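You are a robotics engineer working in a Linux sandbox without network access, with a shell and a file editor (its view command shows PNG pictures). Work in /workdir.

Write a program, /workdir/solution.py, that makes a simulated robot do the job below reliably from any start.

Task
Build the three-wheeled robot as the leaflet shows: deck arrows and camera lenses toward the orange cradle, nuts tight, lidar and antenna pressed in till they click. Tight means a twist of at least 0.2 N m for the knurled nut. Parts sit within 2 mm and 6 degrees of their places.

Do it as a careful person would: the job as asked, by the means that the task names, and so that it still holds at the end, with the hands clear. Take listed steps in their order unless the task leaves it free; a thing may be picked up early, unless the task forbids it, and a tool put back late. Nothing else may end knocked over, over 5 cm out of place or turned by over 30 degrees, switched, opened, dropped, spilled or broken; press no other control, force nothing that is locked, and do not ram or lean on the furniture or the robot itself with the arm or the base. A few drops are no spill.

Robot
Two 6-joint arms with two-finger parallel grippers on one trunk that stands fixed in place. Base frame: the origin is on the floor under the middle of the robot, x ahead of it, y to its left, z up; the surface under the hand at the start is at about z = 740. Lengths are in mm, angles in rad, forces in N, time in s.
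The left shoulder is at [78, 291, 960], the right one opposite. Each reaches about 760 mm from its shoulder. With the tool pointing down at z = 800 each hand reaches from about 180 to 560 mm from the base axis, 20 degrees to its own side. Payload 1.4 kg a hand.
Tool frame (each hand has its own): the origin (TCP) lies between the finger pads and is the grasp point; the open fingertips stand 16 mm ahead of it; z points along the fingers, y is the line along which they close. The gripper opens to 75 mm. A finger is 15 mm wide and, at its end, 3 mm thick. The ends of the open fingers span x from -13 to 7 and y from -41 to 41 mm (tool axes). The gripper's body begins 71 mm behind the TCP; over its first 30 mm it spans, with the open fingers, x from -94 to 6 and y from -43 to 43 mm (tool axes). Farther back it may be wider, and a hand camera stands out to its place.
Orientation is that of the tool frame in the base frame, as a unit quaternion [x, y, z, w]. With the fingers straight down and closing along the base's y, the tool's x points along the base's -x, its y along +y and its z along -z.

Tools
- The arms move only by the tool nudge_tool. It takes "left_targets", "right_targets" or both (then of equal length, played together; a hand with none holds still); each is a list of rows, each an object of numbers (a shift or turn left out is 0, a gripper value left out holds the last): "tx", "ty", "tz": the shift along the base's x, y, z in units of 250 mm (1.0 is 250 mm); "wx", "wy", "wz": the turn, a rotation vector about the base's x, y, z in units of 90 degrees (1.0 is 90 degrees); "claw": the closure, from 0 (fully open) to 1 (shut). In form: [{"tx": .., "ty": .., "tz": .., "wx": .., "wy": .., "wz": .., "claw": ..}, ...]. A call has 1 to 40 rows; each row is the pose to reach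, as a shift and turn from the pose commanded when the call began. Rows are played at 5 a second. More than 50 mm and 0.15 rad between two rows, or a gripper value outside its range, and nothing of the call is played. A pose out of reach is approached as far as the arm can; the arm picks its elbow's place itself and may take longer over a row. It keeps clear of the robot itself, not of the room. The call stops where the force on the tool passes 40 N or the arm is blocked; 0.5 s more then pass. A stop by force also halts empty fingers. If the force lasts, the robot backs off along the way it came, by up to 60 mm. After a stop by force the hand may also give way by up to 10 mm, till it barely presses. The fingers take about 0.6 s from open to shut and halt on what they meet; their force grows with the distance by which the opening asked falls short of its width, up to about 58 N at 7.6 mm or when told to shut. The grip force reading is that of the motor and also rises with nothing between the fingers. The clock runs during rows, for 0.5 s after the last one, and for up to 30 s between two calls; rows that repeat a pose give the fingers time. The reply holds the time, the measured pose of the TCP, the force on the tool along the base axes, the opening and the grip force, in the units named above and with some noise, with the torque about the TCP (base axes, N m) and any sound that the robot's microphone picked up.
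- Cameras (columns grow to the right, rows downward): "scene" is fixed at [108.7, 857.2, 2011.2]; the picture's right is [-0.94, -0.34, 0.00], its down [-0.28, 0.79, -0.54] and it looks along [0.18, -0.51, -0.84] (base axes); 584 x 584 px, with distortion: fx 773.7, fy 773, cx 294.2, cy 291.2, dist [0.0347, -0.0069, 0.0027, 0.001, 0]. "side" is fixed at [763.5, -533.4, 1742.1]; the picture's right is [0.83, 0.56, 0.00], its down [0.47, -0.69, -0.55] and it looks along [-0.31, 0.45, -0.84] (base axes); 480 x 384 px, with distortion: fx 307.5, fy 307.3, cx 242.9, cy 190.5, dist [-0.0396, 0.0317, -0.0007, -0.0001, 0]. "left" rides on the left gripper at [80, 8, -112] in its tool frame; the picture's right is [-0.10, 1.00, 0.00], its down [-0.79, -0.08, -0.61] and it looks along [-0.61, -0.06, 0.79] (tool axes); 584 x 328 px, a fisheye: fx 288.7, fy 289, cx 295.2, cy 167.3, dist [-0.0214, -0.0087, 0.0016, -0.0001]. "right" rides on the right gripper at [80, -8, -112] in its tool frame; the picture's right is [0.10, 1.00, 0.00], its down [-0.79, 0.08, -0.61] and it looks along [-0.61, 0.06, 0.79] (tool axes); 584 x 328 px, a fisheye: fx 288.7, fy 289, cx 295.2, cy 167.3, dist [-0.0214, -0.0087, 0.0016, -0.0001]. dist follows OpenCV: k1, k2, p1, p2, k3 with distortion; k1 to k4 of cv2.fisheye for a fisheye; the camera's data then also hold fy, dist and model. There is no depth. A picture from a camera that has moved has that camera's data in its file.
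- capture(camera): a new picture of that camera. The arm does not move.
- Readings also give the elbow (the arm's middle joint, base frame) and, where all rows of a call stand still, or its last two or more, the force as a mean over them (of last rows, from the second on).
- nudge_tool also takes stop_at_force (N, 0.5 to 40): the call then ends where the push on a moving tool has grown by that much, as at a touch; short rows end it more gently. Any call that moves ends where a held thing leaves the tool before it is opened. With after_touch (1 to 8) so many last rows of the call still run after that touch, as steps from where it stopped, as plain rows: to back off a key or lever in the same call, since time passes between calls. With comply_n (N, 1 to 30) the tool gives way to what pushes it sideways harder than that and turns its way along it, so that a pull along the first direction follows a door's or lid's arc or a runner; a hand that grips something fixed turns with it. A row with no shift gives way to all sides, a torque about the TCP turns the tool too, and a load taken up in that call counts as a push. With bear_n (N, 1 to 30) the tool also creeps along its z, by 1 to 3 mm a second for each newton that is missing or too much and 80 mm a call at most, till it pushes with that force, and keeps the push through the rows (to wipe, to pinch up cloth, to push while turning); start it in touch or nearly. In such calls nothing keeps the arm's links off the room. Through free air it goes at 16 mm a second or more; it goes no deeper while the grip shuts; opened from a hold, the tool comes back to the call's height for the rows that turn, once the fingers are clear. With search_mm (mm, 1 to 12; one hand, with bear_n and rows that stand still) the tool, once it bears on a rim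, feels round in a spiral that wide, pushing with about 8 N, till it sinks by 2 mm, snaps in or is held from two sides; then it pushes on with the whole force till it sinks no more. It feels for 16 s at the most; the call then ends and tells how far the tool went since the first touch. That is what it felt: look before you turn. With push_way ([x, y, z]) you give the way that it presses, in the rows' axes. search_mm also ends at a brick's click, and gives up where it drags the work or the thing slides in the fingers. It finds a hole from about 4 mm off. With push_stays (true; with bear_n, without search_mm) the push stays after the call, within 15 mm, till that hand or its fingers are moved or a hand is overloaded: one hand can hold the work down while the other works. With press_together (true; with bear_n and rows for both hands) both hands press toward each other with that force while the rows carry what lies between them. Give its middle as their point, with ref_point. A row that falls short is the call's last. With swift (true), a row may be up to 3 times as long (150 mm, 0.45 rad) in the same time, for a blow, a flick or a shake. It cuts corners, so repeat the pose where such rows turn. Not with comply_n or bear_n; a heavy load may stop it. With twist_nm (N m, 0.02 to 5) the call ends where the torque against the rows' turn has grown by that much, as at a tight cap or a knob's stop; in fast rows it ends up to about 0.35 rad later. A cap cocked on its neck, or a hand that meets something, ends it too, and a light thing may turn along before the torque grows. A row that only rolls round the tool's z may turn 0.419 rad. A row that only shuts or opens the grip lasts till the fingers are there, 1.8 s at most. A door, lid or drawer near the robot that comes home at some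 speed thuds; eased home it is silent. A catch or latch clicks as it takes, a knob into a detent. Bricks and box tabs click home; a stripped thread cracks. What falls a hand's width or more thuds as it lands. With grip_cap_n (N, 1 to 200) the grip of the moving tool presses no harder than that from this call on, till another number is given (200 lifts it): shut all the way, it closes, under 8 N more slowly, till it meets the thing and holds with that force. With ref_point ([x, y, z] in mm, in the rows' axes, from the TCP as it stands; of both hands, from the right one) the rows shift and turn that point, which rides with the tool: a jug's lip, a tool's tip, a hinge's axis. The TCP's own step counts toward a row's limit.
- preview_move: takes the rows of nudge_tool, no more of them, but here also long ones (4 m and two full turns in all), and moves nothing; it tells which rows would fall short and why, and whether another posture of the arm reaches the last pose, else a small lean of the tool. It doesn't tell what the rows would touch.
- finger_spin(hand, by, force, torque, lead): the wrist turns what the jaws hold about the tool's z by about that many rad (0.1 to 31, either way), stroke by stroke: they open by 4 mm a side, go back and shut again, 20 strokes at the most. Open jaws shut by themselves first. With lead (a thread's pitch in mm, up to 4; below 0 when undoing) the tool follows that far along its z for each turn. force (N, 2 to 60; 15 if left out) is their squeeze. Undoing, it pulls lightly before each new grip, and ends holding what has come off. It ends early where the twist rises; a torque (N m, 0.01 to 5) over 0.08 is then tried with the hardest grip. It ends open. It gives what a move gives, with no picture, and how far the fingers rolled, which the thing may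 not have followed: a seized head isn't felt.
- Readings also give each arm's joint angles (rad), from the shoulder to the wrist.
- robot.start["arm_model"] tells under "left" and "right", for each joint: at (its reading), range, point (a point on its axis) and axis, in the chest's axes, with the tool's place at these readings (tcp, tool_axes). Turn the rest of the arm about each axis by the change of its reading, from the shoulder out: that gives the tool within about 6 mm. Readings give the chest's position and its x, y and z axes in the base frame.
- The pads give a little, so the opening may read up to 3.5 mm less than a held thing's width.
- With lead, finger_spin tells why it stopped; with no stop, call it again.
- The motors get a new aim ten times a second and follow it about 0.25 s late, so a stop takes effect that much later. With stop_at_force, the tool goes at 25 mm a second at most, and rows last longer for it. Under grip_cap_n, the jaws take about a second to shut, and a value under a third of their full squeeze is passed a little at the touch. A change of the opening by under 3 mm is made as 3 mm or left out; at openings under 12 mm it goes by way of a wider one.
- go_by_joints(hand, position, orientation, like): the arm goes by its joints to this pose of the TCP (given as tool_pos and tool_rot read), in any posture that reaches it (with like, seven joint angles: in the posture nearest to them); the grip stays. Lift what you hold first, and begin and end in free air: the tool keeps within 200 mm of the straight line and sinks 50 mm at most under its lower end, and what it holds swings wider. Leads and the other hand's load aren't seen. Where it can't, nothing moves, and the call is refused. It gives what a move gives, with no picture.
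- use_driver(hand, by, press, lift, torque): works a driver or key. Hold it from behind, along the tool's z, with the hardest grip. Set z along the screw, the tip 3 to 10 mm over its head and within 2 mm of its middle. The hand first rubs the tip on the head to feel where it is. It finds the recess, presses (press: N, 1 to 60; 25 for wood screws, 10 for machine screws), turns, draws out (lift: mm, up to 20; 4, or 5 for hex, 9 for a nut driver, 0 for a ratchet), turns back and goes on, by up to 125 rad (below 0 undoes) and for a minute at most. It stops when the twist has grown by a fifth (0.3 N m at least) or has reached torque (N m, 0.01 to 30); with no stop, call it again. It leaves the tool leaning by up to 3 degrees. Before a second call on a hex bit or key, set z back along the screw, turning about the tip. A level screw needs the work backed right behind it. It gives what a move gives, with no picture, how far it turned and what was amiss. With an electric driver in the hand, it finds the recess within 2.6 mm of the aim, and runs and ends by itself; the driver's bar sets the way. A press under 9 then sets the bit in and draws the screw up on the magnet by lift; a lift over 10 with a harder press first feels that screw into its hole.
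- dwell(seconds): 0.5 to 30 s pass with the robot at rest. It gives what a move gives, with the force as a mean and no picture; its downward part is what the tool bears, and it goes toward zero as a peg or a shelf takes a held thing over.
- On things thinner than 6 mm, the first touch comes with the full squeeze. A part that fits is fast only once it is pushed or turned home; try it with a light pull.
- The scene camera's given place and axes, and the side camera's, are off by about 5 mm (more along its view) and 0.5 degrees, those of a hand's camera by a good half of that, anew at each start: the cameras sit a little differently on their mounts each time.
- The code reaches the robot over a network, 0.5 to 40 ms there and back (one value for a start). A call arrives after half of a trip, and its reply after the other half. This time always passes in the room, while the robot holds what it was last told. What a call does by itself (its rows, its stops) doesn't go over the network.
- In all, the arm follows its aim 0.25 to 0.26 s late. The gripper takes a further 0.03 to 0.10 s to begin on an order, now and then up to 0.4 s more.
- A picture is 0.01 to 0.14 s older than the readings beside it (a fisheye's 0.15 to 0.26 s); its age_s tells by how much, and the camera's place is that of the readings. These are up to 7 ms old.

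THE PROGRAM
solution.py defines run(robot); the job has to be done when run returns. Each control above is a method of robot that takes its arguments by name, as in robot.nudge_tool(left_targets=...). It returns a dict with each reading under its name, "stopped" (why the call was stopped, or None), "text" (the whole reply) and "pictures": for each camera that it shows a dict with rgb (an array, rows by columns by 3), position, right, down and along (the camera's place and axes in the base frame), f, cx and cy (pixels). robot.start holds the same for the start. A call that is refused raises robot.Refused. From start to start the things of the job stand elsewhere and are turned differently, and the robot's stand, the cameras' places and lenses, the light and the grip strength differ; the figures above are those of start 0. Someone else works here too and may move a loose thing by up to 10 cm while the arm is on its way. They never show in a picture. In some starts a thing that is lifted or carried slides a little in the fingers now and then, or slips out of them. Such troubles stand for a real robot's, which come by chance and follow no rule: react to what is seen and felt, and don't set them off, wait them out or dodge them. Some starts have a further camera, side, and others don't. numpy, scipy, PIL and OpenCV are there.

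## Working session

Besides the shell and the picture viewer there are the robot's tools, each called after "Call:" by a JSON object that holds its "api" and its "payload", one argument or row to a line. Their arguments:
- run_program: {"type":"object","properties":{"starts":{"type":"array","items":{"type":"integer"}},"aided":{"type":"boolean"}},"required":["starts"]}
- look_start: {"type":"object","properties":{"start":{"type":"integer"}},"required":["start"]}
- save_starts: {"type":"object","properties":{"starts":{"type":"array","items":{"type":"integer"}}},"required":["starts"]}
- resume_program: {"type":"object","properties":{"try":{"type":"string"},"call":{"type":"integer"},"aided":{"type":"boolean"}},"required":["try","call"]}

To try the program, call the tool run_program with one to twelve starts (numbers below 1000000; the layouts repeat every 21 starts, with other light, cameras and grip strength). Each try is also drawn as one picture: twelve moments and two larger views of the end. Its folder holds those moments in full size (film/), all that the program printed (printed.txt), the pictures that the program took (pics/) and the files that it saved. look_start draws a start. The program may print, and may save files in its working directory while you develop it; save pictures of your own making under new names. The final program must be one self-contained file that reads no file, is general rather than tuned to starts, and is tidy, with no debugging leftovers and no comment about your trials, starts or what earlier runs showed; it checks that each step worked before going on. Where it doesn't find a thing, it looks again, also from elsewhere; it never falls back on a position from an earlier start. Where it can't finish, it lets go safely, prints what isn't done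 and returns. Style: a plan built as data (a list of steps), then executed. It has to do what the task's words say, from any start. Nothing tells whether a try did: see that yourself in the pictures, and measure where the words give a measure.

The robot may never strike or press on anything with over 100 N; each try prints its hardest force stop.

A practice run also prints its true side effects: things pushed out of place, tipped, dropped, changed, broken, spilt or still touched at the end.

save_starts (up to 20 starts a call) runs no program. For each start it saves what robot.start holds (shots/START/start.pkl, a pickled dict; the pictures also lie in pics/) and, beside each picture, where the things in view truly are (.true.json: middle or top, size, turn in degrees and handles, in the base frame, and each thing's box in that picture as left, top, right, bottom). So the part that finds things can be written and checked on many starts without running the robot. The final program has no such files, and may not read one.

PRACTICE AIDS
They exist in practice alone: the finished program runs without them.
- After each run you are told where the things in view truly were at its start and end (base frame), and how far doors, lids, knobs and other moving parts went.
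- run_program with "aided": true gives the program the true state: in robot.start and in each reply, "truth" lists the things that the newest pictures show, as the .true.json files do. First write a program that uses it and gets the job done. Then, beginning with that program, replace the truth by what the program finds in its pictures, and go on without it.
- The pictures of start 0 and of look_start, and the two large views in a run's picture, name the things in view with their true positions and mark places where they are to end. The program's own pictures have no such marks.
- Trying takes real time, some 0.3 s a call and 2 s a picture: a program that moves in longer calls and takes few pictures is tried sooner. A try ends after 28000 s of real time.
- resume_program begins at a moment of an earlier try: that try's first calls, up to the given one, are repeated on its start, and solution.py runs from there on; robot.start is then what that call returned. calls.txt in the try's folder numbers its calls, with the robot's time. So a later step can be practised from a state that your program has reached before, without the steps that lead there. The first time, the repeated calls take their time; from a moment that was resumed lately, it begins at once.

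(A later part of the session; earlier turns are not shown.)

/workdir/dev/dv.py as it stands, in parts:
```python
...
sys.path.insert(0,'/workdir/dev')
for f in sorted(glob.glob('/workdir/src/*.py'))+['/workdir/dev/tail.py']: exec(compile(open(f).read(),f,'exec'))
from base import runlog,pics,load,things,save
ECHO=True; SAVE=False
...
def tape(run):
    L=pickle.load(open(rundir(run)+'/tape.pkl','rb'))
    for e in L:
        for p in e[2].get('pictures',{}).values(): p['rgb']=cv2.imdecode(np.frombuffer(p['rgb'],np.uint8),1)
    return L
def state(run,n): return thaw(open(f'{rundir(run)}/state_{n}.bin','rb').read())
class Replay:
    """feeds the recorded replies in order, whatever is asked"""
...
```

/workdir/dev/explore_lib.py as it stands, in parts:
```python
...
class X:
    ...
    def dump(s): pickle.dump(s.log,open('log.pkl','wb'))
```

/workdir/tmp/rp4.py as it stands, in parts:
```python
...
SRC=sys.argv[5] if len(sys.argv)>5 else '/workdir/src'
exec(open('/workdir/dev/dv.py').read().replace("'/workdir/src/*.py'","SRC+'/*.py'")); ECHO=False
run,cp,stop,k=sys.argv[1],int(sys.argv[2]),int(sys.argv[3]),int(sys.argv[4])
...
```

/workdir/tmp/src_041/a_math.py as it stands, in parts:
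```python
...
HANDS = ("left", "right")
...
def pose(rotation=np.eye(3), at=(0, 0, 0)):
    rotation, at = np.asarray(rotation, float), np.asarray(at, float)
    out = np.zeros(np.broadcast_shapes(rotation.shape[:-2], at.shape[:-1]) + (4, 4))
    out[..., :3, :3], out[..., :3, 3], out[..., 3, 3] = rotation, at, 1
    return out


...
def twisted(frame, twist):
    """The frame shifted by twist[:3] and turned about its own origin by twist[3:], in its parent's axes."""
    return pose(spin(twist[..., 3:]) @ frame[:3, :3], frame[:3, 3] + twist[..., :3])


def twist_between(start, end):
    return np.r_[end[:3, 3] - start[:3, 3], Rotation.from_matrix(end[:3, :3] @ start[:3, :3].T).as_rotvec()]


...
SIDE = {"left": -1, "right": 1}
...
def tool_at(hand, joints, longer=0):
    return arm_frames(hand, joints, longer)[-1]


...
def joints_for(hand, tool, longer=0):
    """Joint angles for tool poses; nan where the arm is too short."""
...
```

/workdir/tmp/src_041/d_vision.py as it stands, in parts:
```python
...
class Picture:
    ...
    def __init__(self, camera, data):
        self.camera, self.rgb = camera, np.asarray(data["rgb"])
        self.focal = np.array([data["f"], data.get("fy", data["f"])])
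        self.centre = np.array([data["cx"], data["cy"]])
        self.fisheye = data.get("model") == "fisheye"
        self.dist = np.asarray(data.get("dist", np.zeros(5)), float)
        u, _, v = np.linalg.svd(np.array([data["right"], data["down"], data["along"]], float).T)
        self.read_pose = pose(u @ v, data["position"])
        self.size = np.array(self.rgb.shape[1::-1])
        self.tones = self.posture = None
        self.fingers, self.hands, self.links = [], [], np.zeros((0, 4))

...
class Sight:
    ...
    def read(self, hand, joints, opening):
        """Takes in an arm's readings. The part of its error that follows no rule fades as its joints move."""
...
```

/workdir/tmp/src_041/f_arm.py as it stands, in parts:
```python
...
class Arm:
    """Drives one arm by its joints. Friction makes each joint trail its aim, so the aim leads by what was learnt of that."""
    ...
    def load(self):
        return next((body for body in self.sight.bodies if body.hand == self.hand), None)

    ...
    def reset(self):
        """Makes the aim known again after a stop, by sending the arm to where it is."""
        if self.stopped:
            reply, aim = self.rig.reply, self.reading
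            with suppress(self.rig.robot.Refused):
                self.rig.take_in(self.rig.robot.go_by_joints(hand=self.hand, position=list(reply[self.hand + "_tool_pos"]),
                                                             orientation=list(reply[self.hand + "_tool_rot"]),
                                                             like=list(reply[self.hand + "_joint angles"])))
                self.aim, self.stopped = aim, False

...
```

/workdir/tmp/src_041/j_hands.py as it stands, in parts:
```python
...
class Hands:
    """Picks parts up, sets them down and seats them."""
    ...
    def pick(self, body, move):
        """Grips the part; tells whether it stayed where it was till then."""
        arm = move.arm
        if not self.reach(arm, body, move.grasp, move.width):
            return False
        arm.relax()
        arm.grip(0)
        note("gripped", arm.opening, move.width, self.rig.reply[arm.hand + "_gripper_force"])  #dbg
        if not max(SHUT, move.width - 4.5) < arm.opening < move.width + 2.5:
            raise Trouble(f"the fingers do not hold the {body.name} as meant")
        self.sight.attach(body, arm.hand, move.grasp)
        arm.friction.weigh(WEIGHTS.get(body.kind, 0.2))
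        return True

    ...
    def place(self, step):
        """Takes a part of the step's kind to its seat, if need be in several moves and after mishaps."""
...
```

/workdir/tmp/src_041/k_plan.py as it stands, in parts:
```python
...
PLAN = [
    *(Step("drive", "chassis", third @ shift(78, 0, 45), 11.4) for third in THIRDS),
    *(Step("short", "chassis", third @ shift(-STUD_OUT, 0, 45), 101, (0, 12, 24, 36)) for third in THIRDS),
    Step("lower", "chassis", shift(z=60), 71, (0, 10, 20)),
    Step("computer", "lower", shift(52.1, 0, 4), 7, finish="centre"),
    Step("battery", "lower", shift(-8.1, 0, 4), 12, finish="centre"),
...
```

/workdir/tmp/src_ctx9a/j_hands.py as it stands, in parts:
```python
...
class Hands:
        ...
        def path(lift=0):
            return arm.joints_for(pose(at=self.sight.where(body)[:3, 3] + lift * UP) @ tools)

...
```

```bash
cd /workdir && cat src/a_math.py; cat src/c_parts.py
```

```text
"""Builds the three-wheeled robot of the leaflet with two soft arms.

Every part has a model of convex solids. Fitting these models to the edges in the pictures tells where
the parts are and, in the same filter, how far the arms truly are from their readings. A planner picks
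hand and grasp so that both the pick and the seat can be reached, by way of the bench where need be.
PLAN lists the leaflet's steps; each is checked by eye and by feel before the next one begins.
Lengths are in mm, angles in rad unless a name or a call says degrees.
"""
import itertools
from contextlib import suppress
from dataclasses import dataclass

import cv2
import numpy as np
from numpy import radians
from numpy.lib.stride_tricks import sliding_window_view
from numpy.linalg import norm
from scipy.spatial import ConvexHull
from scipy.spatial.distance import cdist
from scipy.spatial.transform import Rotation

BENCH = 740.0
UP = np.array([0.0, 0.0, 1.0])
HANDS = ("left", "right")


# ---------------------------------------------------------------- poses

def pose(rotation=np.eye(3), at=(0, 0, 0)):
    rotation, at = np.asarray(rotation, float), np.asarray(at, float)
    out = np.zeros(np.broadcast_shapes(rotation.shape[:-2], at.shape[:-1]) + (4, 4))
    out[..., :3, :3], out[..., :3, 3], out[..., 3, 3] = rotation, at, 1
    return out


def turn(axis, angle):
    """The pose (or poses) turned about x, y or z."""
    angle = np.asarray(angle, float)
    i, j = {"x": (1, 2), "y": (2, 0), "z": (0, 1)}[axis]
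    out = np.tile(np.eye(4), angle.shape + (1, 1))
    out[..., i, i] = out[..., j, j] = np.cos(angle)
    out[..., j, i], out[..., i, j] = np.sin(angle), -np.sin(angle)
    return out


def shift(x=0.0, y=0.0, z=0.0):
    return pose(at=np.stack(np.broadcast_arrays(x, y, z), -1))


def inverse(frame):
    back = np.swapaxes(frame[..., :3, :3], -1, -2)
    return pose(back, -(back @ frame[..., :3, 3:])[..., 0])


def carry(frame, points):
    """Points of a frame (or of each of several) in the frame's parent."""
    return np.asarray(points, float) @ np.swapaxes(frame[..., :3, :3], -1, -2) + (
        frame[..., None, :3, 3] if frame.ndim > 2 else frame[:3, 3])


def spin(vector):
    return Rotation.from_rotvec(vector).as_matrix()


def twisted(frame, twist):
    """The frame shifted by twist[:3] and turned about its own origin by twist[3:], in its parent's axes."""
    return pose(spin(twist[..., 3:]) @ frame[:3, :3], frame[:3, 3] + twist[..., :3])


def twist_between(start, end):
    return np.r_[end[:3, 3] - start[:3, 3], Rotation.from_matrix(end[:3, :3] @ start[:3, :3].T).as_rotvec()]


def twist_at(offset):
    """Takes a twist to a point that lies at this offset from the twist's own."""
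    out = np.eye(6)
    out[:3, 3:] = np.cross(np.eye(3), offset).T
    return out


def twist_axes(frame):
    return np.kron(np.eye(2), frame[:3, :3])


def unit(vectors):
    return vectors / np.maximum(norm(vectors, axis=-1, keepdims=True), 1e-12)


def spread(*sigmas):
    """Covariance of a pose from its spread in x, y, z (mm) and about x, y, z (degrees)."""
    return np.diag(np.r_[sigmas[:3], radians(sigmas[3:])] ** 2)


# ---------------------------------------------------------------- arm geometry

SIDE = {"left": -1, "right": 1}
JOINT_LOW = np.array([-2.55, -1.535, 0.035, -1.535, -1.535, -2.059])
JOINT_HIGH = np.array([2.55, 2.059, 3.054, 1.535, 1.535, 2.059])
LINKS = np.array([(0, 0, 0), (20, 0, 0), (0, 0, 264), (-60, 0, 245), (0, 0, 74), (0, 0, 0), (44, 0, 166.3)], float)
JOINT_AXES = "zyyyxz"


def arm_base(hand):
    return np.array([60.0, -300.0 * SIDE[hand], 960.0])


def arm_frames(hand, joints, longer=0):
    """The frames of the six joints and of the tool, with an upper arm that is this much longer than drawn."""
    frame, frames = pose(at=arm_base(hand)), []
    for k, axis in enumerate(JOINT_AXES):
        frame = frame @ pose(at=LINKS[k] + UP * longer * (k == 2)) @ turn(axis, joints[..., k])
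        frames.append(frame)
    return frames + [frame @ pose(at=LINKS[6])]


def tool_at(hand, joints, longer=0):
    return arm_frames(hand, joints, longer)[-1]


def jacobian(hand, joints, point, longer=0):
    frames = arm_frames(hand, joints, longer)
    axes = np.array([frame[:3, "xyz".index(axis)] for frame, axis in zip(frames, JOINT_AXES)])
    levers = point - np.array([frame[:3, 3] for frame in frames[:6]])
    return np.vstack([np.cross(axes, levers).T, axes.T])


def joints_for(hand, tool, longer=0):
    """Joint angles for tool poses; nan where the arm is too short."""
    wrist = tool[..., :3, 3] - tool[..., :3, :3] @ LINKS[6] - arm_base(hand)
    heading = np.arctan2(wrist[..., 1], wrist[..., 0])
    m = turn("z", -heading) @ tool
    pitch = np.arctan2(m[..., 0, 2], m[..., 2, 2]) % (2 * np.pi)
    out = np.hypot(wrist[..., 0], wrist[..., 1]) - LINKS[1, 0] - LINKS[4, 2] * np.sin(pitch)
    high = wrist[..., 2] - LINKS[4, 2] * np.cos(pitch)
    upper, fore = norm(LINKS[2]) + longer, norm(LINKS[3])
    cosine = (out ** 2 + high ** 2 - upper ** 2 - fore ** 2) / (2 * upper * fore)
    bend = np.arccos(np.where(abs(cosine) <= 1, cosine, np.nan))
    shoulder = np.arctan2(out, high) - np.arctan2(fore * np.sin(bend), upper + fore * np.cos(bend))
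    elbow = bend + np.arctan2(-LINKS[3, 0], LINKS[3, 2])
    return np.stack([heading, shoulder, elbow, pitch - shoulder - elbow,
                     -np.arcsin(np.clip(m[..., 1, 2], -1, 1)), np.arctan2(m[..., 1, 0], m[..., 1, 1])], -1)


def gravity_load(hand, joints):
    """Roughly the arm's own weight on each joint, N m."""
    frames = arm_frames(hand, joints)
    masses = [(1, 1.4, (0, 0, 132)), (2, 1.0, (-45, 0, 125)), (3, 0.45, (45, 0, 65)), (5, 0.9, (3, 0, 50))]
    load = np.zeros(6)
    for link, mass, middle in masses:
        load[:link + 1] -= 0.00981 * mass * jacobian(hand, joints, carry(frames[link], middle))[2, :link + 1]
    return load


# ---------------------------------------------------------------- the kit, the station and the hand

STUD_OUT, STUD_TOP = 66.0, 131.0
THIRDS = turn("z", np.arange(3) * 2 * np.pi / 3)
STATION = turn("z", np.pi)
LYING = turn("y", np.pi / 2)
BENCH_AREA = np.array([(-235, -620), (465, 615)])
DECK_RACKS = np.array([(45, 235, 12), (45, -235, 12)])


def hexagon(far, near):
    half = (near - far / 2) / np.sin(np.pi / 3)
    return np.vstack(carry(THIRDS, [(far, -half, 0), (far, half, 0)]))[:, :2]


def cradle(material):
    return [box(xs, (side * inner, side * 22.2), (29.9, 41.3), material) for side in (-1, 1)
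            for xs, inner in (((59.9, 96.2), 18.7), ((59.9, 63.3), 14.1), ((92.7, 96.2), 14.1))]


def rim(middle, half_x, half_y, top, material):
    """A rectangular frame on a deck, given by its inner half sizes."""
    wall = 2.25
    x0, x1, y = middle - half_x, middle + half_x, half_y + wall
    return [box(xs, ys, (3.5, top), material) for xs, ys in (
        ((x0 - wall, x0), (-y, y)), ((x1, x1 + wall), (-y, y)),
        ((x0 - wall, x1 + wall), (half_y, y)), ((x0 - wall, x1 + wall), (-y, -half_y)))]


def deck(material, arrows):
    solids = [cylinder(86.05, 0, 3.5, material, sides=72),
              *threefold([cylinder(3.25, 1, 3.55, "hole", (-STUD_OUT, 0), sides=12)])]
    for x, y in arrows:
        solids += [prism([(x, y - 13.2), (x, y + 13.2), (x + 15.6, y)], 1, 3.6, "orange"),
                   box((x - 10.3, x), (y - 4.8, y + 4.8), (1, 3.6), "orange")]
    return solids


def spacer(half, material):
    return [cylinder(7, -half, half, material), cylinder(3.05, -half - 0.05, half + 0.05, "hole", sides=12)]


# Sections of a finger: z, x from, x to, gap to the pad's plane, thickness at the front and at the back.
FINGER = np.array([(14.3, -4.6, 6.6, 0, 2.7, 2), (-12.4, -28.9, 6.6, 0.35, 7.5, 3), (-40, -60, 7.1, 2.1, 18.4, 7)])


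def finger(side):
    sections = [[(front, side * gap, z), (front, side * thick, z), (back, side * gap, z), (back, side * thin, z)]
                for z, back, front, gap, thick, thin in FINGER]
    return [(np.array(a + b), "gripper") for a, b in zip(sections, sections[1:])]


def racks():
    """The racks on the bench, from the middle of the jig, in which the chassis' orange cradle points along -x."""
    solids = [box((-158, -121), (165, 385), (0, 16), "fixture"), box((-188, -163), (-406, -135), (0, 6), "fixture"),
              box((-20, 110), (-408, -372), (0, 14.5), "fixture"), box((-25, 115), (-418, -360), (0, 4), "fixture")]
    solids += [box((-5, 95), (y - 5, y + 5), (0, 12), "fixture") for y in (-280, -190, 190, 280)]
    solids += [cylinder(2.5, 6, 20, "steel", (-175, -155 - 46 * k), sides=8) for k in range(6)]
    return solids


CHASSIS = [prism(hexagon(96.7, 80), 25.9, 29.9, "plate"), *cradle("orange"), *threefold(cradle("black"))[6:],
           *threefold([cylinder(2.85, 29.9, 130.6, "steel", (-STUD_OUT, 0), sides=16)])]
JIG = [prism(hexagon(92.7, 75.8), 0, 25.9, "wood"),
       *threefold([box((-89.8, -81), (-14.75, 14.75), (26.4, 33.4), "dark"), box((-89.8, -75.8), (-14.75, 14.75), (0, 26.4), "wood")])]
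SOLIDS = {
    "station": CHASSIS + JIG,
    "chassis": CHASSIS,
    "jig": JIG,
    "racks": racks(),
    "trunk": [box((-80, 167), (-433, 433), (798, 861), "unknown"), box((-80, 110), (-300, 300), (0, 798), "unknown"),
              cylinder(32, 861, 1900, "unknown", (-48, 0), sides=8),
              *(cylinder(46, 861, 985, "unknown", arm_base(hand)[:2], sides=8) for hand in HANDS)],
    "leaflet": [box((0, 192), (-210, 210), (0, 3), "paper"),
                *moved(turn("y", radians(29.5)), [box((0, 3), (-210, 210), (1, 303), "paper")]),
                (np.array([(x, y, z) for x, z in ((6, 3), (190, 3), (125, 210)) for y in (-140, 140)], float), "unknown")],
    "drive": [box((-13.55, 13.55), (-17.55, 17.55), (-14.45, 14.45), "alloy"),
              *moved(LYING, [cylinder(11.9, -43.7, -13.55, "steel"), cylinder(11.9, -51.5, -43.7, "black"),
                             cylinder(25.6, 19, 39.5, "rubber"), cylinder(19, 19, 40, "blue")])],
    "short": spacer(15, "ink"),
    "long": spacer(25, "red"),
    "lower": [*deck("teal", [(-12.8, -62.2), (-12.8, 62.2)]), *rim(-8.1, 18.95, 36.95, 16, "rim"),
              *rim(52.1, 17.95, 28.95, 11, "rim")],
    "upper": [*deck("white", [(-27.5, -50.1)]), *rim(57.9, 12.9, 33.9, 11, "black"),
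              cylinder(18.5, 3.5, 17, "black", sides=32), cylinder(10.1, 3.5, 17.05, "hole"),
              cylinder(7.5, 3.5, 12.6, "brass", (-30.2, 52)), cylinder(3.6, 3.5, 12.65, "hole", (-30.2, 52), sides=12)],
    "nut": [cylinder(13.1, 6.3, 17, "brass"), cylinder(5.9, 0, 6.3, "brass"), cylinder(2.8, -0.05, 17.05, "hole", sides=12)],
    "battery": [box((-17.65, 17.65), (-35.5, 35.5), (0, 30), "yellow"), box((-12, 12), (-25, 25), (1, 30.1), "label")],
    "computer": [box((-16.5, 16.5), (-27.6, 27.6), (0, 16.7), "purple"), box((-12.9, 12.9), (-22.5, 22.5), (16.7, 22), "fins")],
    "stereo": [box((-11.3, 11.3), (-32.3, 32.3), (0, 27.95), "case"), box((-11.25, 11.25), (-32.25, 32.25), (1, 28), "fixture"),
               box((0, 11.4), (-30, 30), (10.9, 25.5), "black")],
    "lidar": [cylinder(9.1, 0, 8.3, "black"), cylinder(24.65, 8.3, 22.3, "dark", sides=32),
              cylinder(23.1, 22.3, 43.35, "black", sides=32), cylinder(23.05, 23, 43.4, "dark", sides=32)],
    "antenna": [cylinder(3.2, -8, 0, "brass", sides=12), cylinder(6.2, 0, 24.4, "black", sides=16),
                cylinder(4.6, 24.4, 78, "black", top_radius=3.6, sides=16)],
    "finger+": finger(1),
    "finger-": finger(-1),
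    "palm": [box((-98, 10), (-66, 66), (-75, -38), "unknown"), cylinder(33, -260, -75, "unknown", (-44, 0), sides=8),
             box((-20, 68), (-12, 12), (-122, -106), "unknown")],
}
SHAPES = {kind: Shape(solids) for kind, solids in SOLIDS.items()}

UPRIGHT = np.eye(4)[None]
TUMBLES = np.concatenate([turn("x", radians([90, 180, 270])), turn("y", radians([90, 270]))])
ROUND = turn("z", np.arange(24) * np.pi / 12)
HALF_TURNS = turn("z", np.array([0, np.pi]))
ROUND_BOTH_WAYS = np.concatenate([ROUND, ROUND @ turn("x", np.pi)])


@dataclass
class Kind:
    """What the bodies of one shape have in common."""
    name: str
    stances: np.ndarray
    turns: np.ndarray
    tilts: float = radians(2)
    raised: float = 1.0
    swing: float = np.pi


KINDS = {
    "station": Kind("chassis in its jig", STATION[None], UPRIGHT),
    "leaflet": Kind("leaflet", UPRIGHT, UPRIGHT, radians(0.01), 0, 0.6),
    "lower": Kind("lower deck", UPRIGHT, UPRIGHT, radians(6)),
    "upper": Kind("upper deck", UPRIGHT, UPRIGHT, radians(6)),
    "battery": Kind("battery", UPRIGHT, HALF_TURNS),
    "computer": Kind("computer", UPRIGHT, HALF_TURNS),
    "drive": Kind("drive unit", turn("y", radians([-11.3, 0])), UPRIGHT, radians(12)),
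    "lidar": Kind("lidar", UPRIGHT, ROUND),
    "antenna": Kind("antenna", np.array([np.eye(4), turn("y", radians(91))]), ROUND),
    "long": Kind("long spacer", np.array([np.eye(4), LYING]), ROUND_BOTH_WAYS, radians(6)),
    "nut": Kind("nut", UPRIGHT, ROUND),
    "stereo": Kind("stereo camera", UPRIGHT, UPRIGHT),
    "short": Kind("short spacer", np.array([np.eye(4), LYING]), ROUND_BOTH_WAYS, radians(6)),
}


def finger_balls():
    """Balls (x, y, z, radius) that fill the finger on the side of +y, its pad at y = 0."""
    balls = []
    for z in (14.5, 11, 7, 3, -2, -8, -15, -23, -32, -42, -52):
        back = np.interp(-z, (-16, 12.4, 40, 52), (-5, -29, -60, -96))
        radius = np.interp(-z, (-16, 12.4, 40, 52), (1.5, 3.7, 9.2, 12))
        count = int((7 - back - 2 * radius) / max(4, 1.5 * radius)) + 2
        balls += [(x, radius, z, radius) for x in np.linspace(back + radius, 7 - radius, count)]
    return np.array(balls)


FINGER_BALLS = finger_balls()
PALM_BALLS = np.array([(x, y, -66, 12) for x in np.linspace(-85, -2, 6) for y in np.linspace(-32, 32, 5)]
                      + [(x, y, -88, 14) for x in np.linspace(-80, -8, 4) for y in (-29, 0, 29)]
                      + [(-44, 0, z, 31) for z in (-110, -135, -165)] + [(x, 0, -114, 7) for x in range(0, 70, 12)])


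def hand_balls(hand, opening):
    """Balls that fill a hand, in its tool frame. They swell away from the tips, where the hand's place is less sure."""
    one = FINGER_BALLS + (0, opening / 2, 0, 0)
    balls = np.vstack([one, one * (1, -1, 1, 1), PALM_BALLS, (82, -8 * SIDE[hand], -115, 16)])
    balls[:, 3] += 0.025 * np.maximum(np.hypot(balls[:, 0], balls[:, 2]) - 30, 0)
    return balls


def link_balls(hand, joints):
    """Balls along the wrist and the arm, in the base frame."""
    frames = arm_frames(hand, joints)
    along = [(3, [(-64, 0, 72, 40), (0, 0, 30, 38), (0, 0, 0, 42)]),
             (2, [(0, 0, 0, 50), (-55, 0, 45, 52), *((-60, 0, z, 44) for z in (100, 150, 200))]),
             (1, [(0, 0, 264 * u, 48) for u in (0.55, 0.78)])]
    return np.concatenate([placed(frames[link], np.array(balls, float)) for link, balls in along], -2)


def placed(frame, balls):
    middles = carry(frame, balls[:, :3])
    return np.concatenate([middles, np.broadcast_to(balls[:, 3:], middles.shape[:-1] + (1,))], -1)
```

```bash
cd /workdir && cat dev/tail.py; ls runs/041_start219 | head -50; ls runs/041_start219/film; tail -5 runs/041_start219/calls.txt | cut -c1-300; cat tmp/pics.py
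```

```text
# ======================================================================== dev tail
import pickle, time, traceback, io, base64, zlib, os
np.set_printoptions(precision=2, suppress=True, linewidth=220)
_T0 = time.time(); _NOTES = []; _TAPE = None
def _fmt(a):
    if isinstance(a, (float, np.floating)): return f"{a:.2f}"
    if isinstance(a, (list, tuple)): return "(" + " ".join(_fmt(b) for b in a) + ")"
    return str(a)
def note(*a):
    _NOTES.append(f"[{len(_TAPE.log) - 1 + _TAPE.base if _TAPE else 0} {time.time() - _T0:.0f}s] " + " ".join(_fmt(b) for b in a))
    if ECHO: print(_NOTES[-1])
ECHO = False; TIME_CAP = 5400; MAX_MISHAPS = 4
class Tape:
    def __init__(s, robot):
        s._r = robot; s.start = robot.start; s.Refused = robot.Refused; s.base = 0
        s.log = [("start", {}, s.slim(robot.start), 0)]; s.spent = 0
    def slim(s, r):
        r = dict(r)
        if "pictures" in r:
            r["pictures"] = {c: {**p, "rgb": cv2.imencode(".png", np.asarray(p["rgb"]))[1].tobytes()} for c, p in r["pictures"].items()}
        return r
    def __getattr__(s, name):
        def call(**kw):
            t = time.time()
            if t - _T0 > TIME_CAP: raise SystemExit("time cap")
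            try: r = getattr(s._r, name)(**kw)
            except s.Refused as e:
                s.log.append((name, kw, {"refused": str(e)}, time.time() - t)); note("REFUSED", name, e); raise
            s.log.append((name, kw, s.slim(r), time.time() - t)); s.spent += time.time() - t
            return r
        return call
class _P(pickle.Pickler):
    def persistent_id(s, o):
        if isinstance(o, type) and globals().get(o.__name__) is o and o.__module__ == Trouble.__module__: return ("g", o.__name__)
        if isinstance(o, Shape):
            for k, v in SHAPES.items():
                if v is o: return ("s", k)
        if isinstance(o, Tape) or _TAPE and o is _TAPE.Refused: return ("r", 0)
class _U(pickle.Unpickler):
    def persistent_load(s, i): return globals()[i[1]] if i[0] == "g" else SHAPES[i[1]] if i[0] == "s" else _TAPE
def freeze(o):
    f = io.BytesIO(); _P(f).dump(o); return zlib.compress(f.getvalue(), 1)
def thaw(b):
    o = _U(io.BytesIO(zlib.decompress(b))).load()
    if isinstance(o, Eyes):
        for h in HANDS:
            if "BUILD_ERRORS" in globals() and (h, "length") not in o.sight.belief.values: o.sight.belief.put((h, "length"), np.zeros(6), BUILD_ERRORS["length"])
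        o.rig.troubles = (Trouble, ValueError, LookupError) + ((_TAPE.Refused,) if _TAPE else ())
    return o
def checkpoint(o, name=""):
    if SAVE:
        n = len(_TAPE.log) - 1 + _TAPE.base
        open(f"state_{n}.bin", "wb").write(freeze(o)); note("checkpoint", name)
SAVE = True
_final_run = globals().get("run")
def run(robot):
    global _TAPE
    _TAPE = Tape(robot)
    try: dev_main(_TAPE)
    except BaseException:
        note(traceback.format_exc()); print(traceback.format_exc()[-300:])
    finally:
        pickle.dump(_TAPE.log, open("tape.pkl", "wb")); open("notes.txt", "w").write("\n".join(_NOTES) + "\n")
        print(f"calls {len(_TAPE.log) - 1} pics {sum(e[0] == 'capture' for e in _TAPE.log)} real {time.time() - _T0:.0f}s in calls {_TAPE.spent:.0f}s")
calls.txt
film
film.png
notes.txt
pics
printed.txt
solution.py
state_1010.bin
state_159.bin
state_196.bin
state_233.bin
state_274.bin
state_309.bin
state_370.bin
state_456.bin
state_506.bin
state_545.bin
state_584.bin
state_60.bin
state_625.bin
state_663.bin
state_863.bin
state_96.bin
tape.pkl
00_0s.png
01_61s.png
02_92s.png
03_185s.png
04_285s.png
05_444s.png
06_613s.png
07_841s.png
08_1037s.png
09_1279s.png
10_1493s.png
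11_1796s.png
1134 1785.9 s nudge_tool
1135 1787.7 s nudge_tool
1136 1788.8 s nudge_tool
1137 1791.3 s nudge_tool
1138 1795.6 s nudge_tool
# pics.py RUN scale cols idx... : pictures of a tape by call number (resumed runs: offset by base)
exec(open('/workdir/dev/dv.py').read())
import re
run=sys.argv[1]; sc=float(sys.argv[2]); cols=int(sys.argv[3]); L=tape(run)
base=int(re.match(r'\[(\d+)',open(rundir(run)+'/notes.txt').read())[1]); base=base if base>20 else 0
caps=[i+base for i,e in enumerate(L) if e[0]=='capture']
want=[]
for a in sys.argv[4:]:
    lo,_,hi=a.partition('-'); want+=[c for c in caps if int(lo)<=c<=int(hi or lo)]
ims=[]
for c in want:
    cam=L[c-base][1]['camera']; im=L[c-base][2]['pictures'][cam]['rgb']
    im=cv2.resize((255*(im/255.)**.75).astype(np.uint8),None,fx=sc,fy=sc,interpolation=cv2.INTER_CUBIC); cv2.putText(im,f'{c} {cam}',(4,14),0,.5,(255,255,0),1); ims.append(im)
print(want); sheet(ims,cols)
```

```bash
cd /workdir && cat > tmp/n1.py <<'E'
exec(open('/workdir/dev/dv.py').read()); ECHO=False
run=sys.argv[1]; a,b=int(sys.argv[2]),int(sys.argv[3]); L=tape(run)
def q6(r,h):
    q=np.array(r[h+'_joint angles']); s=SIDE[h]; return np.degrees([s*q[0],q[1],q[3],q[4],s*(q[5]-np.pi/2),s*q[6]])
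for i in range(a,b+1):
    n,kw,r,_=L[i]
    if n=='nudge_tool':
        h='left' if 'left_targets' in kw else 'right'
        rows=kw[h+'_targets']
        print(i,h,len(rows),{k:v for k,v in kw.items() if 'targets' not in k},'q',q6(r,h).round(1),'pos',np.round(r[h+'_tool_pos'],1),'F',r[h+'_force'],'M',r[h+'_ft_torque'],r[h+'_gripper_width'],r['stopped'], 'j7', r[h+'_joint angles'][2])
    else: print(i,n,kw)
E
python tmp/n1.py 041_219 1066 1094; python tmp/pics.py 041_219 1.5 2 1068-1078
```

```text
1066 capture {'camera': 'right'}
1067 left 17 {} q [26.7 -9.4 99.5 68.5  2.   0.2] pos [ 302.4  415.6 1040.3] F [2.8, 0.9, 2.2] M [0.01, -0.08, -0.07] 35.2 None j7 0.0
1068 right 19 {} q [27.6 36.3 78.2 24.2 -3.1 -2.1] pos [543.9 -39.  916.9] F [1.0, -0.8, 1.5] M [-0.07, 0.04, 0.02] 39.6 None j7 0.0
1069 dwell {'seconds': 0.5}
1070 capture {'camera': 'right'}
1071 right 4 {} q [27.6 37.8 82.  18.6 -4.5 -2. ] pos [542.4 -34.2 890.5] F [0.6, 0.2, 0.8] M [-0.07, 0.02, 0.01] 39.6 None j7 0.0
1072 dwell {'seconds': 0.5}
1073 capture {'camera': 'right'}
1074 right 4 {} q [27.7 37.9 80.8 19.9 -4.4 -2. ] pos [543.9 -33.9 894.8] F [-3.9, -3.7, -0.2] M [0.07, -0.05, 0.05] 39.6 None j7 0.0
1075 right 3 {} q [27.7 37.9 80.2 20.3 -4.4 -2. ] pos [544.9 -33.5 897.3] F [-4.6, -2.8, -1.6] M [0.04, -0.08, 0.04] 39.6 None j7 0.0
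1076 right 3 {} q [27.7 37.9 80.1 21.5 -4.4 -2. ] pos [541.1 -35.5 894.8] F [-4.8, -2.8, -0.3] M [0.01, -0.06, 0.02] 39.6 None j7 0.0
1077 right 6 {} q [27.7 38.5 84.  15.4 -4.  -2. ] pos [543.5 -34.4 877.7] F [0.5, -0.2, 1.6] M [-0.06, 0.04, 0.04] 39.6 None j7 0.0
1078 right 3 {} q [27.7 38.6 83.7 16.  -4.  -2. ] pos [542.7 -35.  877.7] F [-4.8, -3.8, -1.2] M [0.05, -0.08, 0.03] 39.6 None j7 0.0
1079 right 6 {'swift': True} q [ 19.   63.6  32.9  62.3 -45.  -64.8] pos [569.  -30.1 897.7] F [-7.0, 0.5, -0.1] M [-0.02, -0.07, -0.16] 36.4 None j7 0.0
1080 right 2 {} q [ 19.   63.8  32.4  62.7 -45.9 -66. ] pos [568.4 -28.6 899.6] F [0.2, 1.7, 1.2] M [-0.03, -0.09, -0.08] 44.0 None j7 0.0
1081 right 10 {} q [ 18.9  60.4  27.8  65.2 -46.4 -67.1] pos [573.5 -26.  955.5] F [7.4, 2.5, 1.7] M [-0.1, 0.09, -0.04] 44.4 None j7 0.0
1082 right 19 {} q [-26.4  -8.6  99.7  72.5  -2.3  -1.1] pos [ 288.4 -407.  1033.7] F [2.5, -0.7, 1.4] M [-0.01, -0.03, 0.08] 44.4 None j7 0.0
1083 right 16 {} q [27.9 36.1 78.  24.1 -4.6 -3.3] pos [541.6 -32.4 920.1] F [-5.9, -3.6, -1.1] M [-0.05, 0.04, -0.05] 40.4 None j7 0.0
1084 dwell {'seconds': 0.5}
1085 capture {'camera': 'right'}
1086 right 5 {} q [27.4 37.6 82.1 18.1 -4.1 -1.9] pos [545.7 -36.7 892.5] F [0.2, 0.8, 1.8] M [-0.02, 0.05, 0.06] 40.4 None j7 0.0
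1087 dwell {'seconds': 0.5}
1088 capture {'camera': 'right'}
1089 right 3 {} q [27.4 37.7 80.8 19.7 -4.  -1.9] pos [546.1 -37.2 896. ] F [-5.3, -2.0, -1.3] M [0.04, -0.02, 0.06] 40.4 None j7 0.0
1090 right 3 {} q [27.3 37.8 80.7 20.5 -3.8 -1.9] pos [544.2 -38.9 894.5] F [-6.4, -3.0, -0.7] M [0.03, -0.09, 0.06] 40.4 None j7 0.0
1091 right 3 {} q [27.5 37.7 80.7 20.6 -3.8 -1.9] pos [543.  -37.6 894.4] F [-5.1, -3.0, -0.6] M [0.06, -0.02, 0.04] 40.4 None j7 0.0
1092 right 6 {} q [27.5 38.5 83.9 15.7 -3.9 -1.9] pos [544.4 -36.8 878.3] F [-0.2, 0.3, 1.3] M [-0.06, 0.06, 0.05] 40.4 None j7 0.0
1093 right 6 {'swift': True} q [ 18.9  63.6  32.9  62.  -44.6 -64.3] pos [570.4 -32.  897.2] F [-6.4, 0.0, -0.6] M [0.0, -0.08, -0.12] 37.2 None j7 0.0
1094 right 2 {} q [ 18.8  64.   31.8  62.6 -44.8 -66. ] pos [572.5 -31.7 899.1] F [-5.4, 0.3, -1.5] M [-0.01, -0.12, -0.15] 44.8 None j7 0.0
[1070, 1073]
```

```bash
cd /workdir && cat > tmp/n2.py <<'E'
import sys
SRC='/workdir/tmp/src_041'
exec(open('/workdir/dev/dv.py').read().replace("'/workdir/src/*.py'","SRC+'/*.py'")); ECHO=False
run,cp,a,stop,k=sys.argv[1],*map(int,sys.argv[2:6])
L=tape(run); R=Replay(L,cp,stop); eyes=state(run,cp); eyes.rig.robot=R; H=Hands(eyes); S=eyes.sight
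orig=Arm.play
def play(self,rows,openings,**o):
    a0=self.aim
    try: orig(self,rows,openings,**o)
    finally:
      if R.i>=a:
        print(R.i,self.hand,o,'from',np.degrees(a0).round(1))
        if o:
            for r in rows: print('    ',np.degrees(r).round(1),tool_at(self.hand,r)[:3,3].round(1))
        print('  aim',np.degrees(self.aim).round(1),'read',np.degrees(self.reading).round(1),'twist aim-read',(twist_between(tool_at(self.hand,self.reading),tool_at(self.hand,self.aim))*np.repeat([1,57.3],3)).round(1))
        print('  ',[l for l in L[R.i][2]['text'].split('\n') if not l.startswith(('left_','right_','chest'))])
Arm.play=play
try: H.place(PLAN[k])
except Replay.End: pass
print('\n'.join(n for n in _NOTES if 'fit' not in n)[-600:])
E
python tmp/n2.py 041_219 1010 1077 1084 15
```

```text
Trying again: the fingers do not get down beside the nut.
1077 right {} from [28.1 38.6 79.4 22.6 -3.3 -0.8]
  aim [28.2 39.6 85.  14.7 -2.9 -0.7] read [27.7 38.5 84.  15.4 -4.  -2. ] twist aim-read [ -4.7  -0.2 -14.9  -0.7   1.3  -1.3]
   ['t: 1691.4', "right joints allow a turn about the tool's z of: [2.094, -2.094]"]
1078 right {} from [28.2 39.6 85.  14.7 -2.9 -0.7]
  aim [28.2 39.6 82.2 18.  -3.1 -0.7] read [27.7 38.6 83.7 16.  -4.  -2. ] twist aim-read [-2.3  1.6 -4.3 -0.6  1.4 -1.1]
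   ['t: 1692.5', "right joints allow a turn about the tool's z of: [2.094, -2.094]"]
1079 right {'swift': True} from [28.2 39.6 82.2 18.  -3.1 -0.7]
     [27.5 37.1 84.2 15.2 -4.5 -2.5] [545.3 -34.6 890.2]
     [ 24.5  36.3  85.1  14.6 -17.4 -14.8] [544.2 -36.2 897. ]
     [ 21.9  42.6  77.1  24.4 -29.6 -28.3] [541.1 -37.7 877.3]
     [ 19.9  47.1  68.2  36.9 -39.9 -44.1] [535.8 -39.3 879.4]
     [ 19.   63.4  36.   66.5 -45.3 -64.5] [543.5 -37.7 880. ]
     [ 19.   63.4  36.   66.5 -45.3 -64.5] [543.5 -37.7 880. ]
  aim [ 19.   63.4  36.   66.5 -45.3 -64.5] read [ 19.   63.6  32.9  62.3 -45.  -64.8] twist aim-read [-25.3  -7.5 -17.8  -2.1   7.1  -0.1]
   ['t: 1694.4', "right joints allow a turn about the tool's z of: [0.175, -0.873]"]
Trying again: the fingers catch on something beside the nut.
1080 right {} from [ 19.   63.4  36.   66.5 -45.3 -64.5]
  aim [ 19.   63.4  36.   66.5 -45.3 -64.5] read [ 19.   63.8  32.4  62.7 -45.9 -66. ] twist aim-read [-24.9  -9.3 -19.5  -2.9   7.6  -1.1]
   ['t: 1695.6', "right joints allow a turn about the tool's z of: [0.175, -0.873]"]
1081 right {} from [ 19.   63.4  36.   66.5 -45.3 -64.5]
  aim [ 18.7  56.5  33.2  61.6 -46.9 -66.8] read [ 18.9  60.4  27.8  65.2 -46.4 -67.1] twist aim-read [-0.  -1.1 13.1  1.2 -1.7 -0.2]
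   ['t: 1698.1', "right joints allow a turn about the tool's z of: [0.0, -0.873]"]
1082 right {} from [ 18.7  56.5  33.2  61.6 -46.9 -66.8]
  aim [-26.7  -9.7 100.7  73.5  -1.2   0.2] read [-26.4  -8.6  99.7  72.5  -2.3  -1.1] twist aim-read [-9.5  1.1 -1.  -0.2  1.2 -1.8]
   ['t: 1702.5', "right joints allow a turn about the tool's z of: [2.094, -2.094]"]
1083 right {} from [-26.7  -9.7 100.7  73.5  -1.2   0.2]
  aim [28.  36.9 76.8 23.5 -4.1 -2.4] read [27.9 36.1 78.  24.1 -4.6 -3.3] twist aim-read [ 5.9  3.5  1.7  0.7 -0.7 -0.9]
   ['t: 1706.5', "right joints allow a turn about the tool's z of: [2.094, -1.92]"]
0.55  0.61 -0.05 -0.  ]
[0 10s] stroke right 120.00 lowest 3.50 lean 45.00 [ 3.75 -0.   11.75] ((20.00 63.00 38.00 62.00 -42.00 -63.00) (37.00 59.00 44.00 56.00 40.00 59.00))
[0 11s] pick miss [ 1.97 -0.21 -1.69  0.38  0.51  0.52] above 16.06 opening 40.20
[0 11s]   swing 0.00 h 6.19 M (-0.02 -0.07 -0.16) 36.40 0.10 lag [ 0.03 -0.2   3.15  4.21 -0.29  0.28] off [  8.9  -23.69  11.61]
[0 11s] TROUBLE the fingers catch on something beside the nut 
[0 11s] stroke right 120.00 lowest 3.50 lean 45.00 [ 3.75 -0.   11.75] ((20.00 63.00 38.00 62.00 -42.00 -63.00) (37.00 59.00 44.00 56.00 40.00 59.00))
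```

```bash
cd /workdir && cat > tmp/n3.py <<'E'
exec(open('/workdir/dev/dv.py').read()); ECHO=False
def q6(r,h):
    q=np.array(r[h+'_joint angles']); s=SIDE[h]; return np.array([s*q[0],q[1],q[3],q[4],s*(q[5]-np.pi/2),s*q[6]])
def tp(r,h): return pose(Rotation.from_quat(r[h+'_tool_rot']).as_matrix(),r[h+'_tool_pos'])
out=[]
for d in sorted(glob.glob('/workdir/runs/041_start*')):
    if not os.path.exists(d+'/tape.pkl'): continue
    L=pickle.load(open(d+'/tape.pkl','rb')); cmd={h:tp(L[0][2],h) for h in HANDS}
    for i,(n,kw,r,_) in enumerate(L):
        if 'refused' in r: continue
        if n=='go_by_joints': cmd[kw['hand']]=pose(Rotation.from_quat(kw['orientation']).as_matrix(),kw['position'])
        if n!='nudge_tool': continue
        h='left' if 'left_targets' in kw else 'right'
        P=[cmd[h]]+[twisted(cmd[h],np.array([w[k] for k in ('tx','ty','tz','wx','wy','wz')])*np.repeat([250,np.pi/2],3)) for w in kw[h+'_targets']]
        cmd[h]=P[-1]; Q=joints_for(h,np.array(P))
        if r['stopped']: cmd[h]=tp(r,h); continue
        out.append((int(d[-3:]),i,h,bool(kw.get('swift')),Q,q6(r,h),twist_between(tp(r,h),P[-1]),r['t']-L[i-1][2].get('t',np.nan),r[h+'_gripper_force']))
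pickle.dump(out,open('/workdir/tmp/n3.pkl','wb'))
E
python tmp/n3.py; cat > tmp/n4.py <<'E'
import pickle,numpy as np
np.set_printoptions(precision=1,suppress=True,linewidth=200)
O=[o for o in pickle.load(open('/workdir/tmp/n3.pkl','rb')) if o[3]]
import collections
G=collections.defaultdict(list)
for s,i,h,sw,Q,q,tw,dt,gf in O:
    if gf>3: continue
    d=np.degrees(np.diff(Q,axis=0)); 
    G[s,h,int(np.degrees(Q[-1,2])//4*4),int(np.degrees(Q[-1,5])//20*20)].append(np.r_[np.degrees(Q[-1]-q),np.linalg.norm(tw[:3]),abs(d[:,2]).max(),abs(d[-2,2]),len(d),dt])
for k,v in sorted(G.items(),key=lambda kv:kv[0][2]):
    v=np.array(v)
    if len(v)>2 and k[2]<60: print(k,len(v),'lag',np.median(v[:,:6],0),'err',np.median(v[:,6]).round(1),'maxstep,last,rows,dt',np.median(v[:,7:],0))
E
python tmp/n4.py
```

```text
(211, 'right', 32, -100) 9 lag [-1.   1.5 -0.6  2.   1.3 -2.3] err 18.8 maxstep,last,rows,dt [33.4 33.4  6.   1.8]
(219, 'right', 32, -80) 3 lag [-0.  -0.1  3.   4.7 -0.3  0.1] err 32.2 maxstep,last,rows,dt [32.3 32.3  6.   1.9]
(211, 'left', 36, -40) 15 lag [-0.6  2.  -2.1  2.1 -1.5 -2. ] err 9.1 maxstep,last,rows,dt [26.  26.   6.   1.7]
(214, 'right', 36, -80) 3 lag [-0.3  1.2 -0.3  1.6 -0.8 -2. ] err 10.9 maxstep,last,rows,dt [34.3 26.6 10.   2.5]
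(219, 'left', 36, -80) 18 lag [-0.7  2.  -1.6  2.5 -0.4 -2.3] err 13.2 maxstep,last,rows,dt [21.5 21.5 10.   2.6]
(230, 'left', 36, -80) 20 lag [-0.6  2.  -1.9  2.3 -0.5 -2.1] err 10.2 maxstep,last,rows,dt [20.4 20.4 10.   2.5]
(230, 'right', 36, -80) 7 lag [-0.1  1.4 -0.3  2.9 -0.5 -2. ] err 22.0 maxstep,last,rows,dt [31.7 31.7  6.   1.7]
(211, 'left', 40, -40) 9 lag [-0.5  1.9 -1.8  2.2 -1.4 -2. ] err 10.2 maxstep,last,rows,dt [25.4 25.4  6.   1.8]
(214, 'right', 40, -80) 16 lag [-0.3  1.2 -0.2  1.4 -1.  -2.1] err 10.6 maxstep,last,rows,dt [34.6 26.5 10.   2.6]
(219, 'left', 40, -40) 49 lag [-0.2  2.4 -2.7  2.5 -1.5 -1.6] err 11.9 maxstep,last,rows,dt [13.6 13.6  5.   1.6]
(230, 'left', 40, -40) 27 lag [-0.3  2.3 -2.4  2.4 -1.4 -1.6] err 11.9 maxstep,last,rows,dt [12.8 12.8  5.   1.5]
(230, 'left', 40, -80) 3 lag [-0.6  2.  -1.4  2.7 -0.1 -2. ] err 15.3 maxstep,last,rows,dt [20.3 20.3  6.   1.7]
(217, 'right', 44, -60) 24 lag [-0.3  1.4 -0.8  1.5 -1.2 -2.1] err 9.2 maxstep,last,rows,dt [41.  27.6  9.   2.4]
(217, 'right', 44, -80) 17 lag [-0.3  1.7 -1.5  1.5  0.1 -2. ] err 8.3 maxstep,last,rows,dt [17.5 17.5 11.   2.7]
(218, 'left', 44, -60) 24 lag [-0.4  1.6 -1.2  1.4 -1.  -2.1] err 9.3 maxstep,last,rows,dt [24.5 22.1  9.   2.3]
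(230, 'left', 44, -40) 24 lag [-0.4  2.1 -2.4  2.3 -1.5 -1.7] err 11.8 maxstep,last,rows,dt [12.6 12.6  5.   1.5]
(218, 'right', 48, -20) 3 lag [ 0.   1.4 -1.  -0.7 -0.9 -1.5] err 9.5 maxstep,last,rows,dt [1.2 0.7 3.  1.2]
(219, 'left', 48, -20) 4 lag [-0.1  1.8 -1.3  1.4 -1.4 -1.6] err 13.1 maxstep,last,rows,dt [2.1 2.1 3.  1.1]
(222, 'left', 48, -20) 3 lag [ 0.2  1.5  0.3 -0.4 -0.7 -1.6] err 13.1 maxstep,last,rows,dt [1.9 0.4 3.  1.2]
(211, 'left', 52, -80) 18 lag [-0.5  1.8 -1.9  1.6 -0.5 -2. ] err 6.8 maxstep,last,rows,dt [17.8 14.5 11.   2.7]
(218, 'left', 52, -20) 3 lag [ 0.1  1.4  0.3 -0.4 -0.4 -1.4] err 12.1 maxstep,last,rows,dt [0.2 0.  3.  1.2]
(227, 'left', 52, -80) 17 lag [-0.5  1.6 -1.1  1.4 -0.5 -2.2] err 7.9 maxstep,last,rows,dt [17.5 14.6 11.   2.8]
(230, 'left', 52, -20) 7 lag [-0.2  1.8 -1.6  1.6 -1.2 -1.5] err 11.3 maxstep,last,rows,dt [1.9 1.9 3.  1.1]
(217, 'right', 56, -20) 3 lag [ 0.4 -2.   1.  -1.1 -0.5 -1. ] err 11.4 maxstep,last,rows,dt [1.  0.4 3.  1.1]
(218, 'right', 56, -100) 6 lag [-0.2 -1.9  0.5  0.6  0.3 -1.9] err 12.8 maxstep,last,rows,dt [ 2.   1.8 14.   3.3]
(222, 'left', 56, -120) 11 lag [-0.3 -1.8  0.5  0.9  0.8 -1.9] err 13.2 maxstep,last,rows,dt [ 2.7  1.9 14.   3.3]
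```

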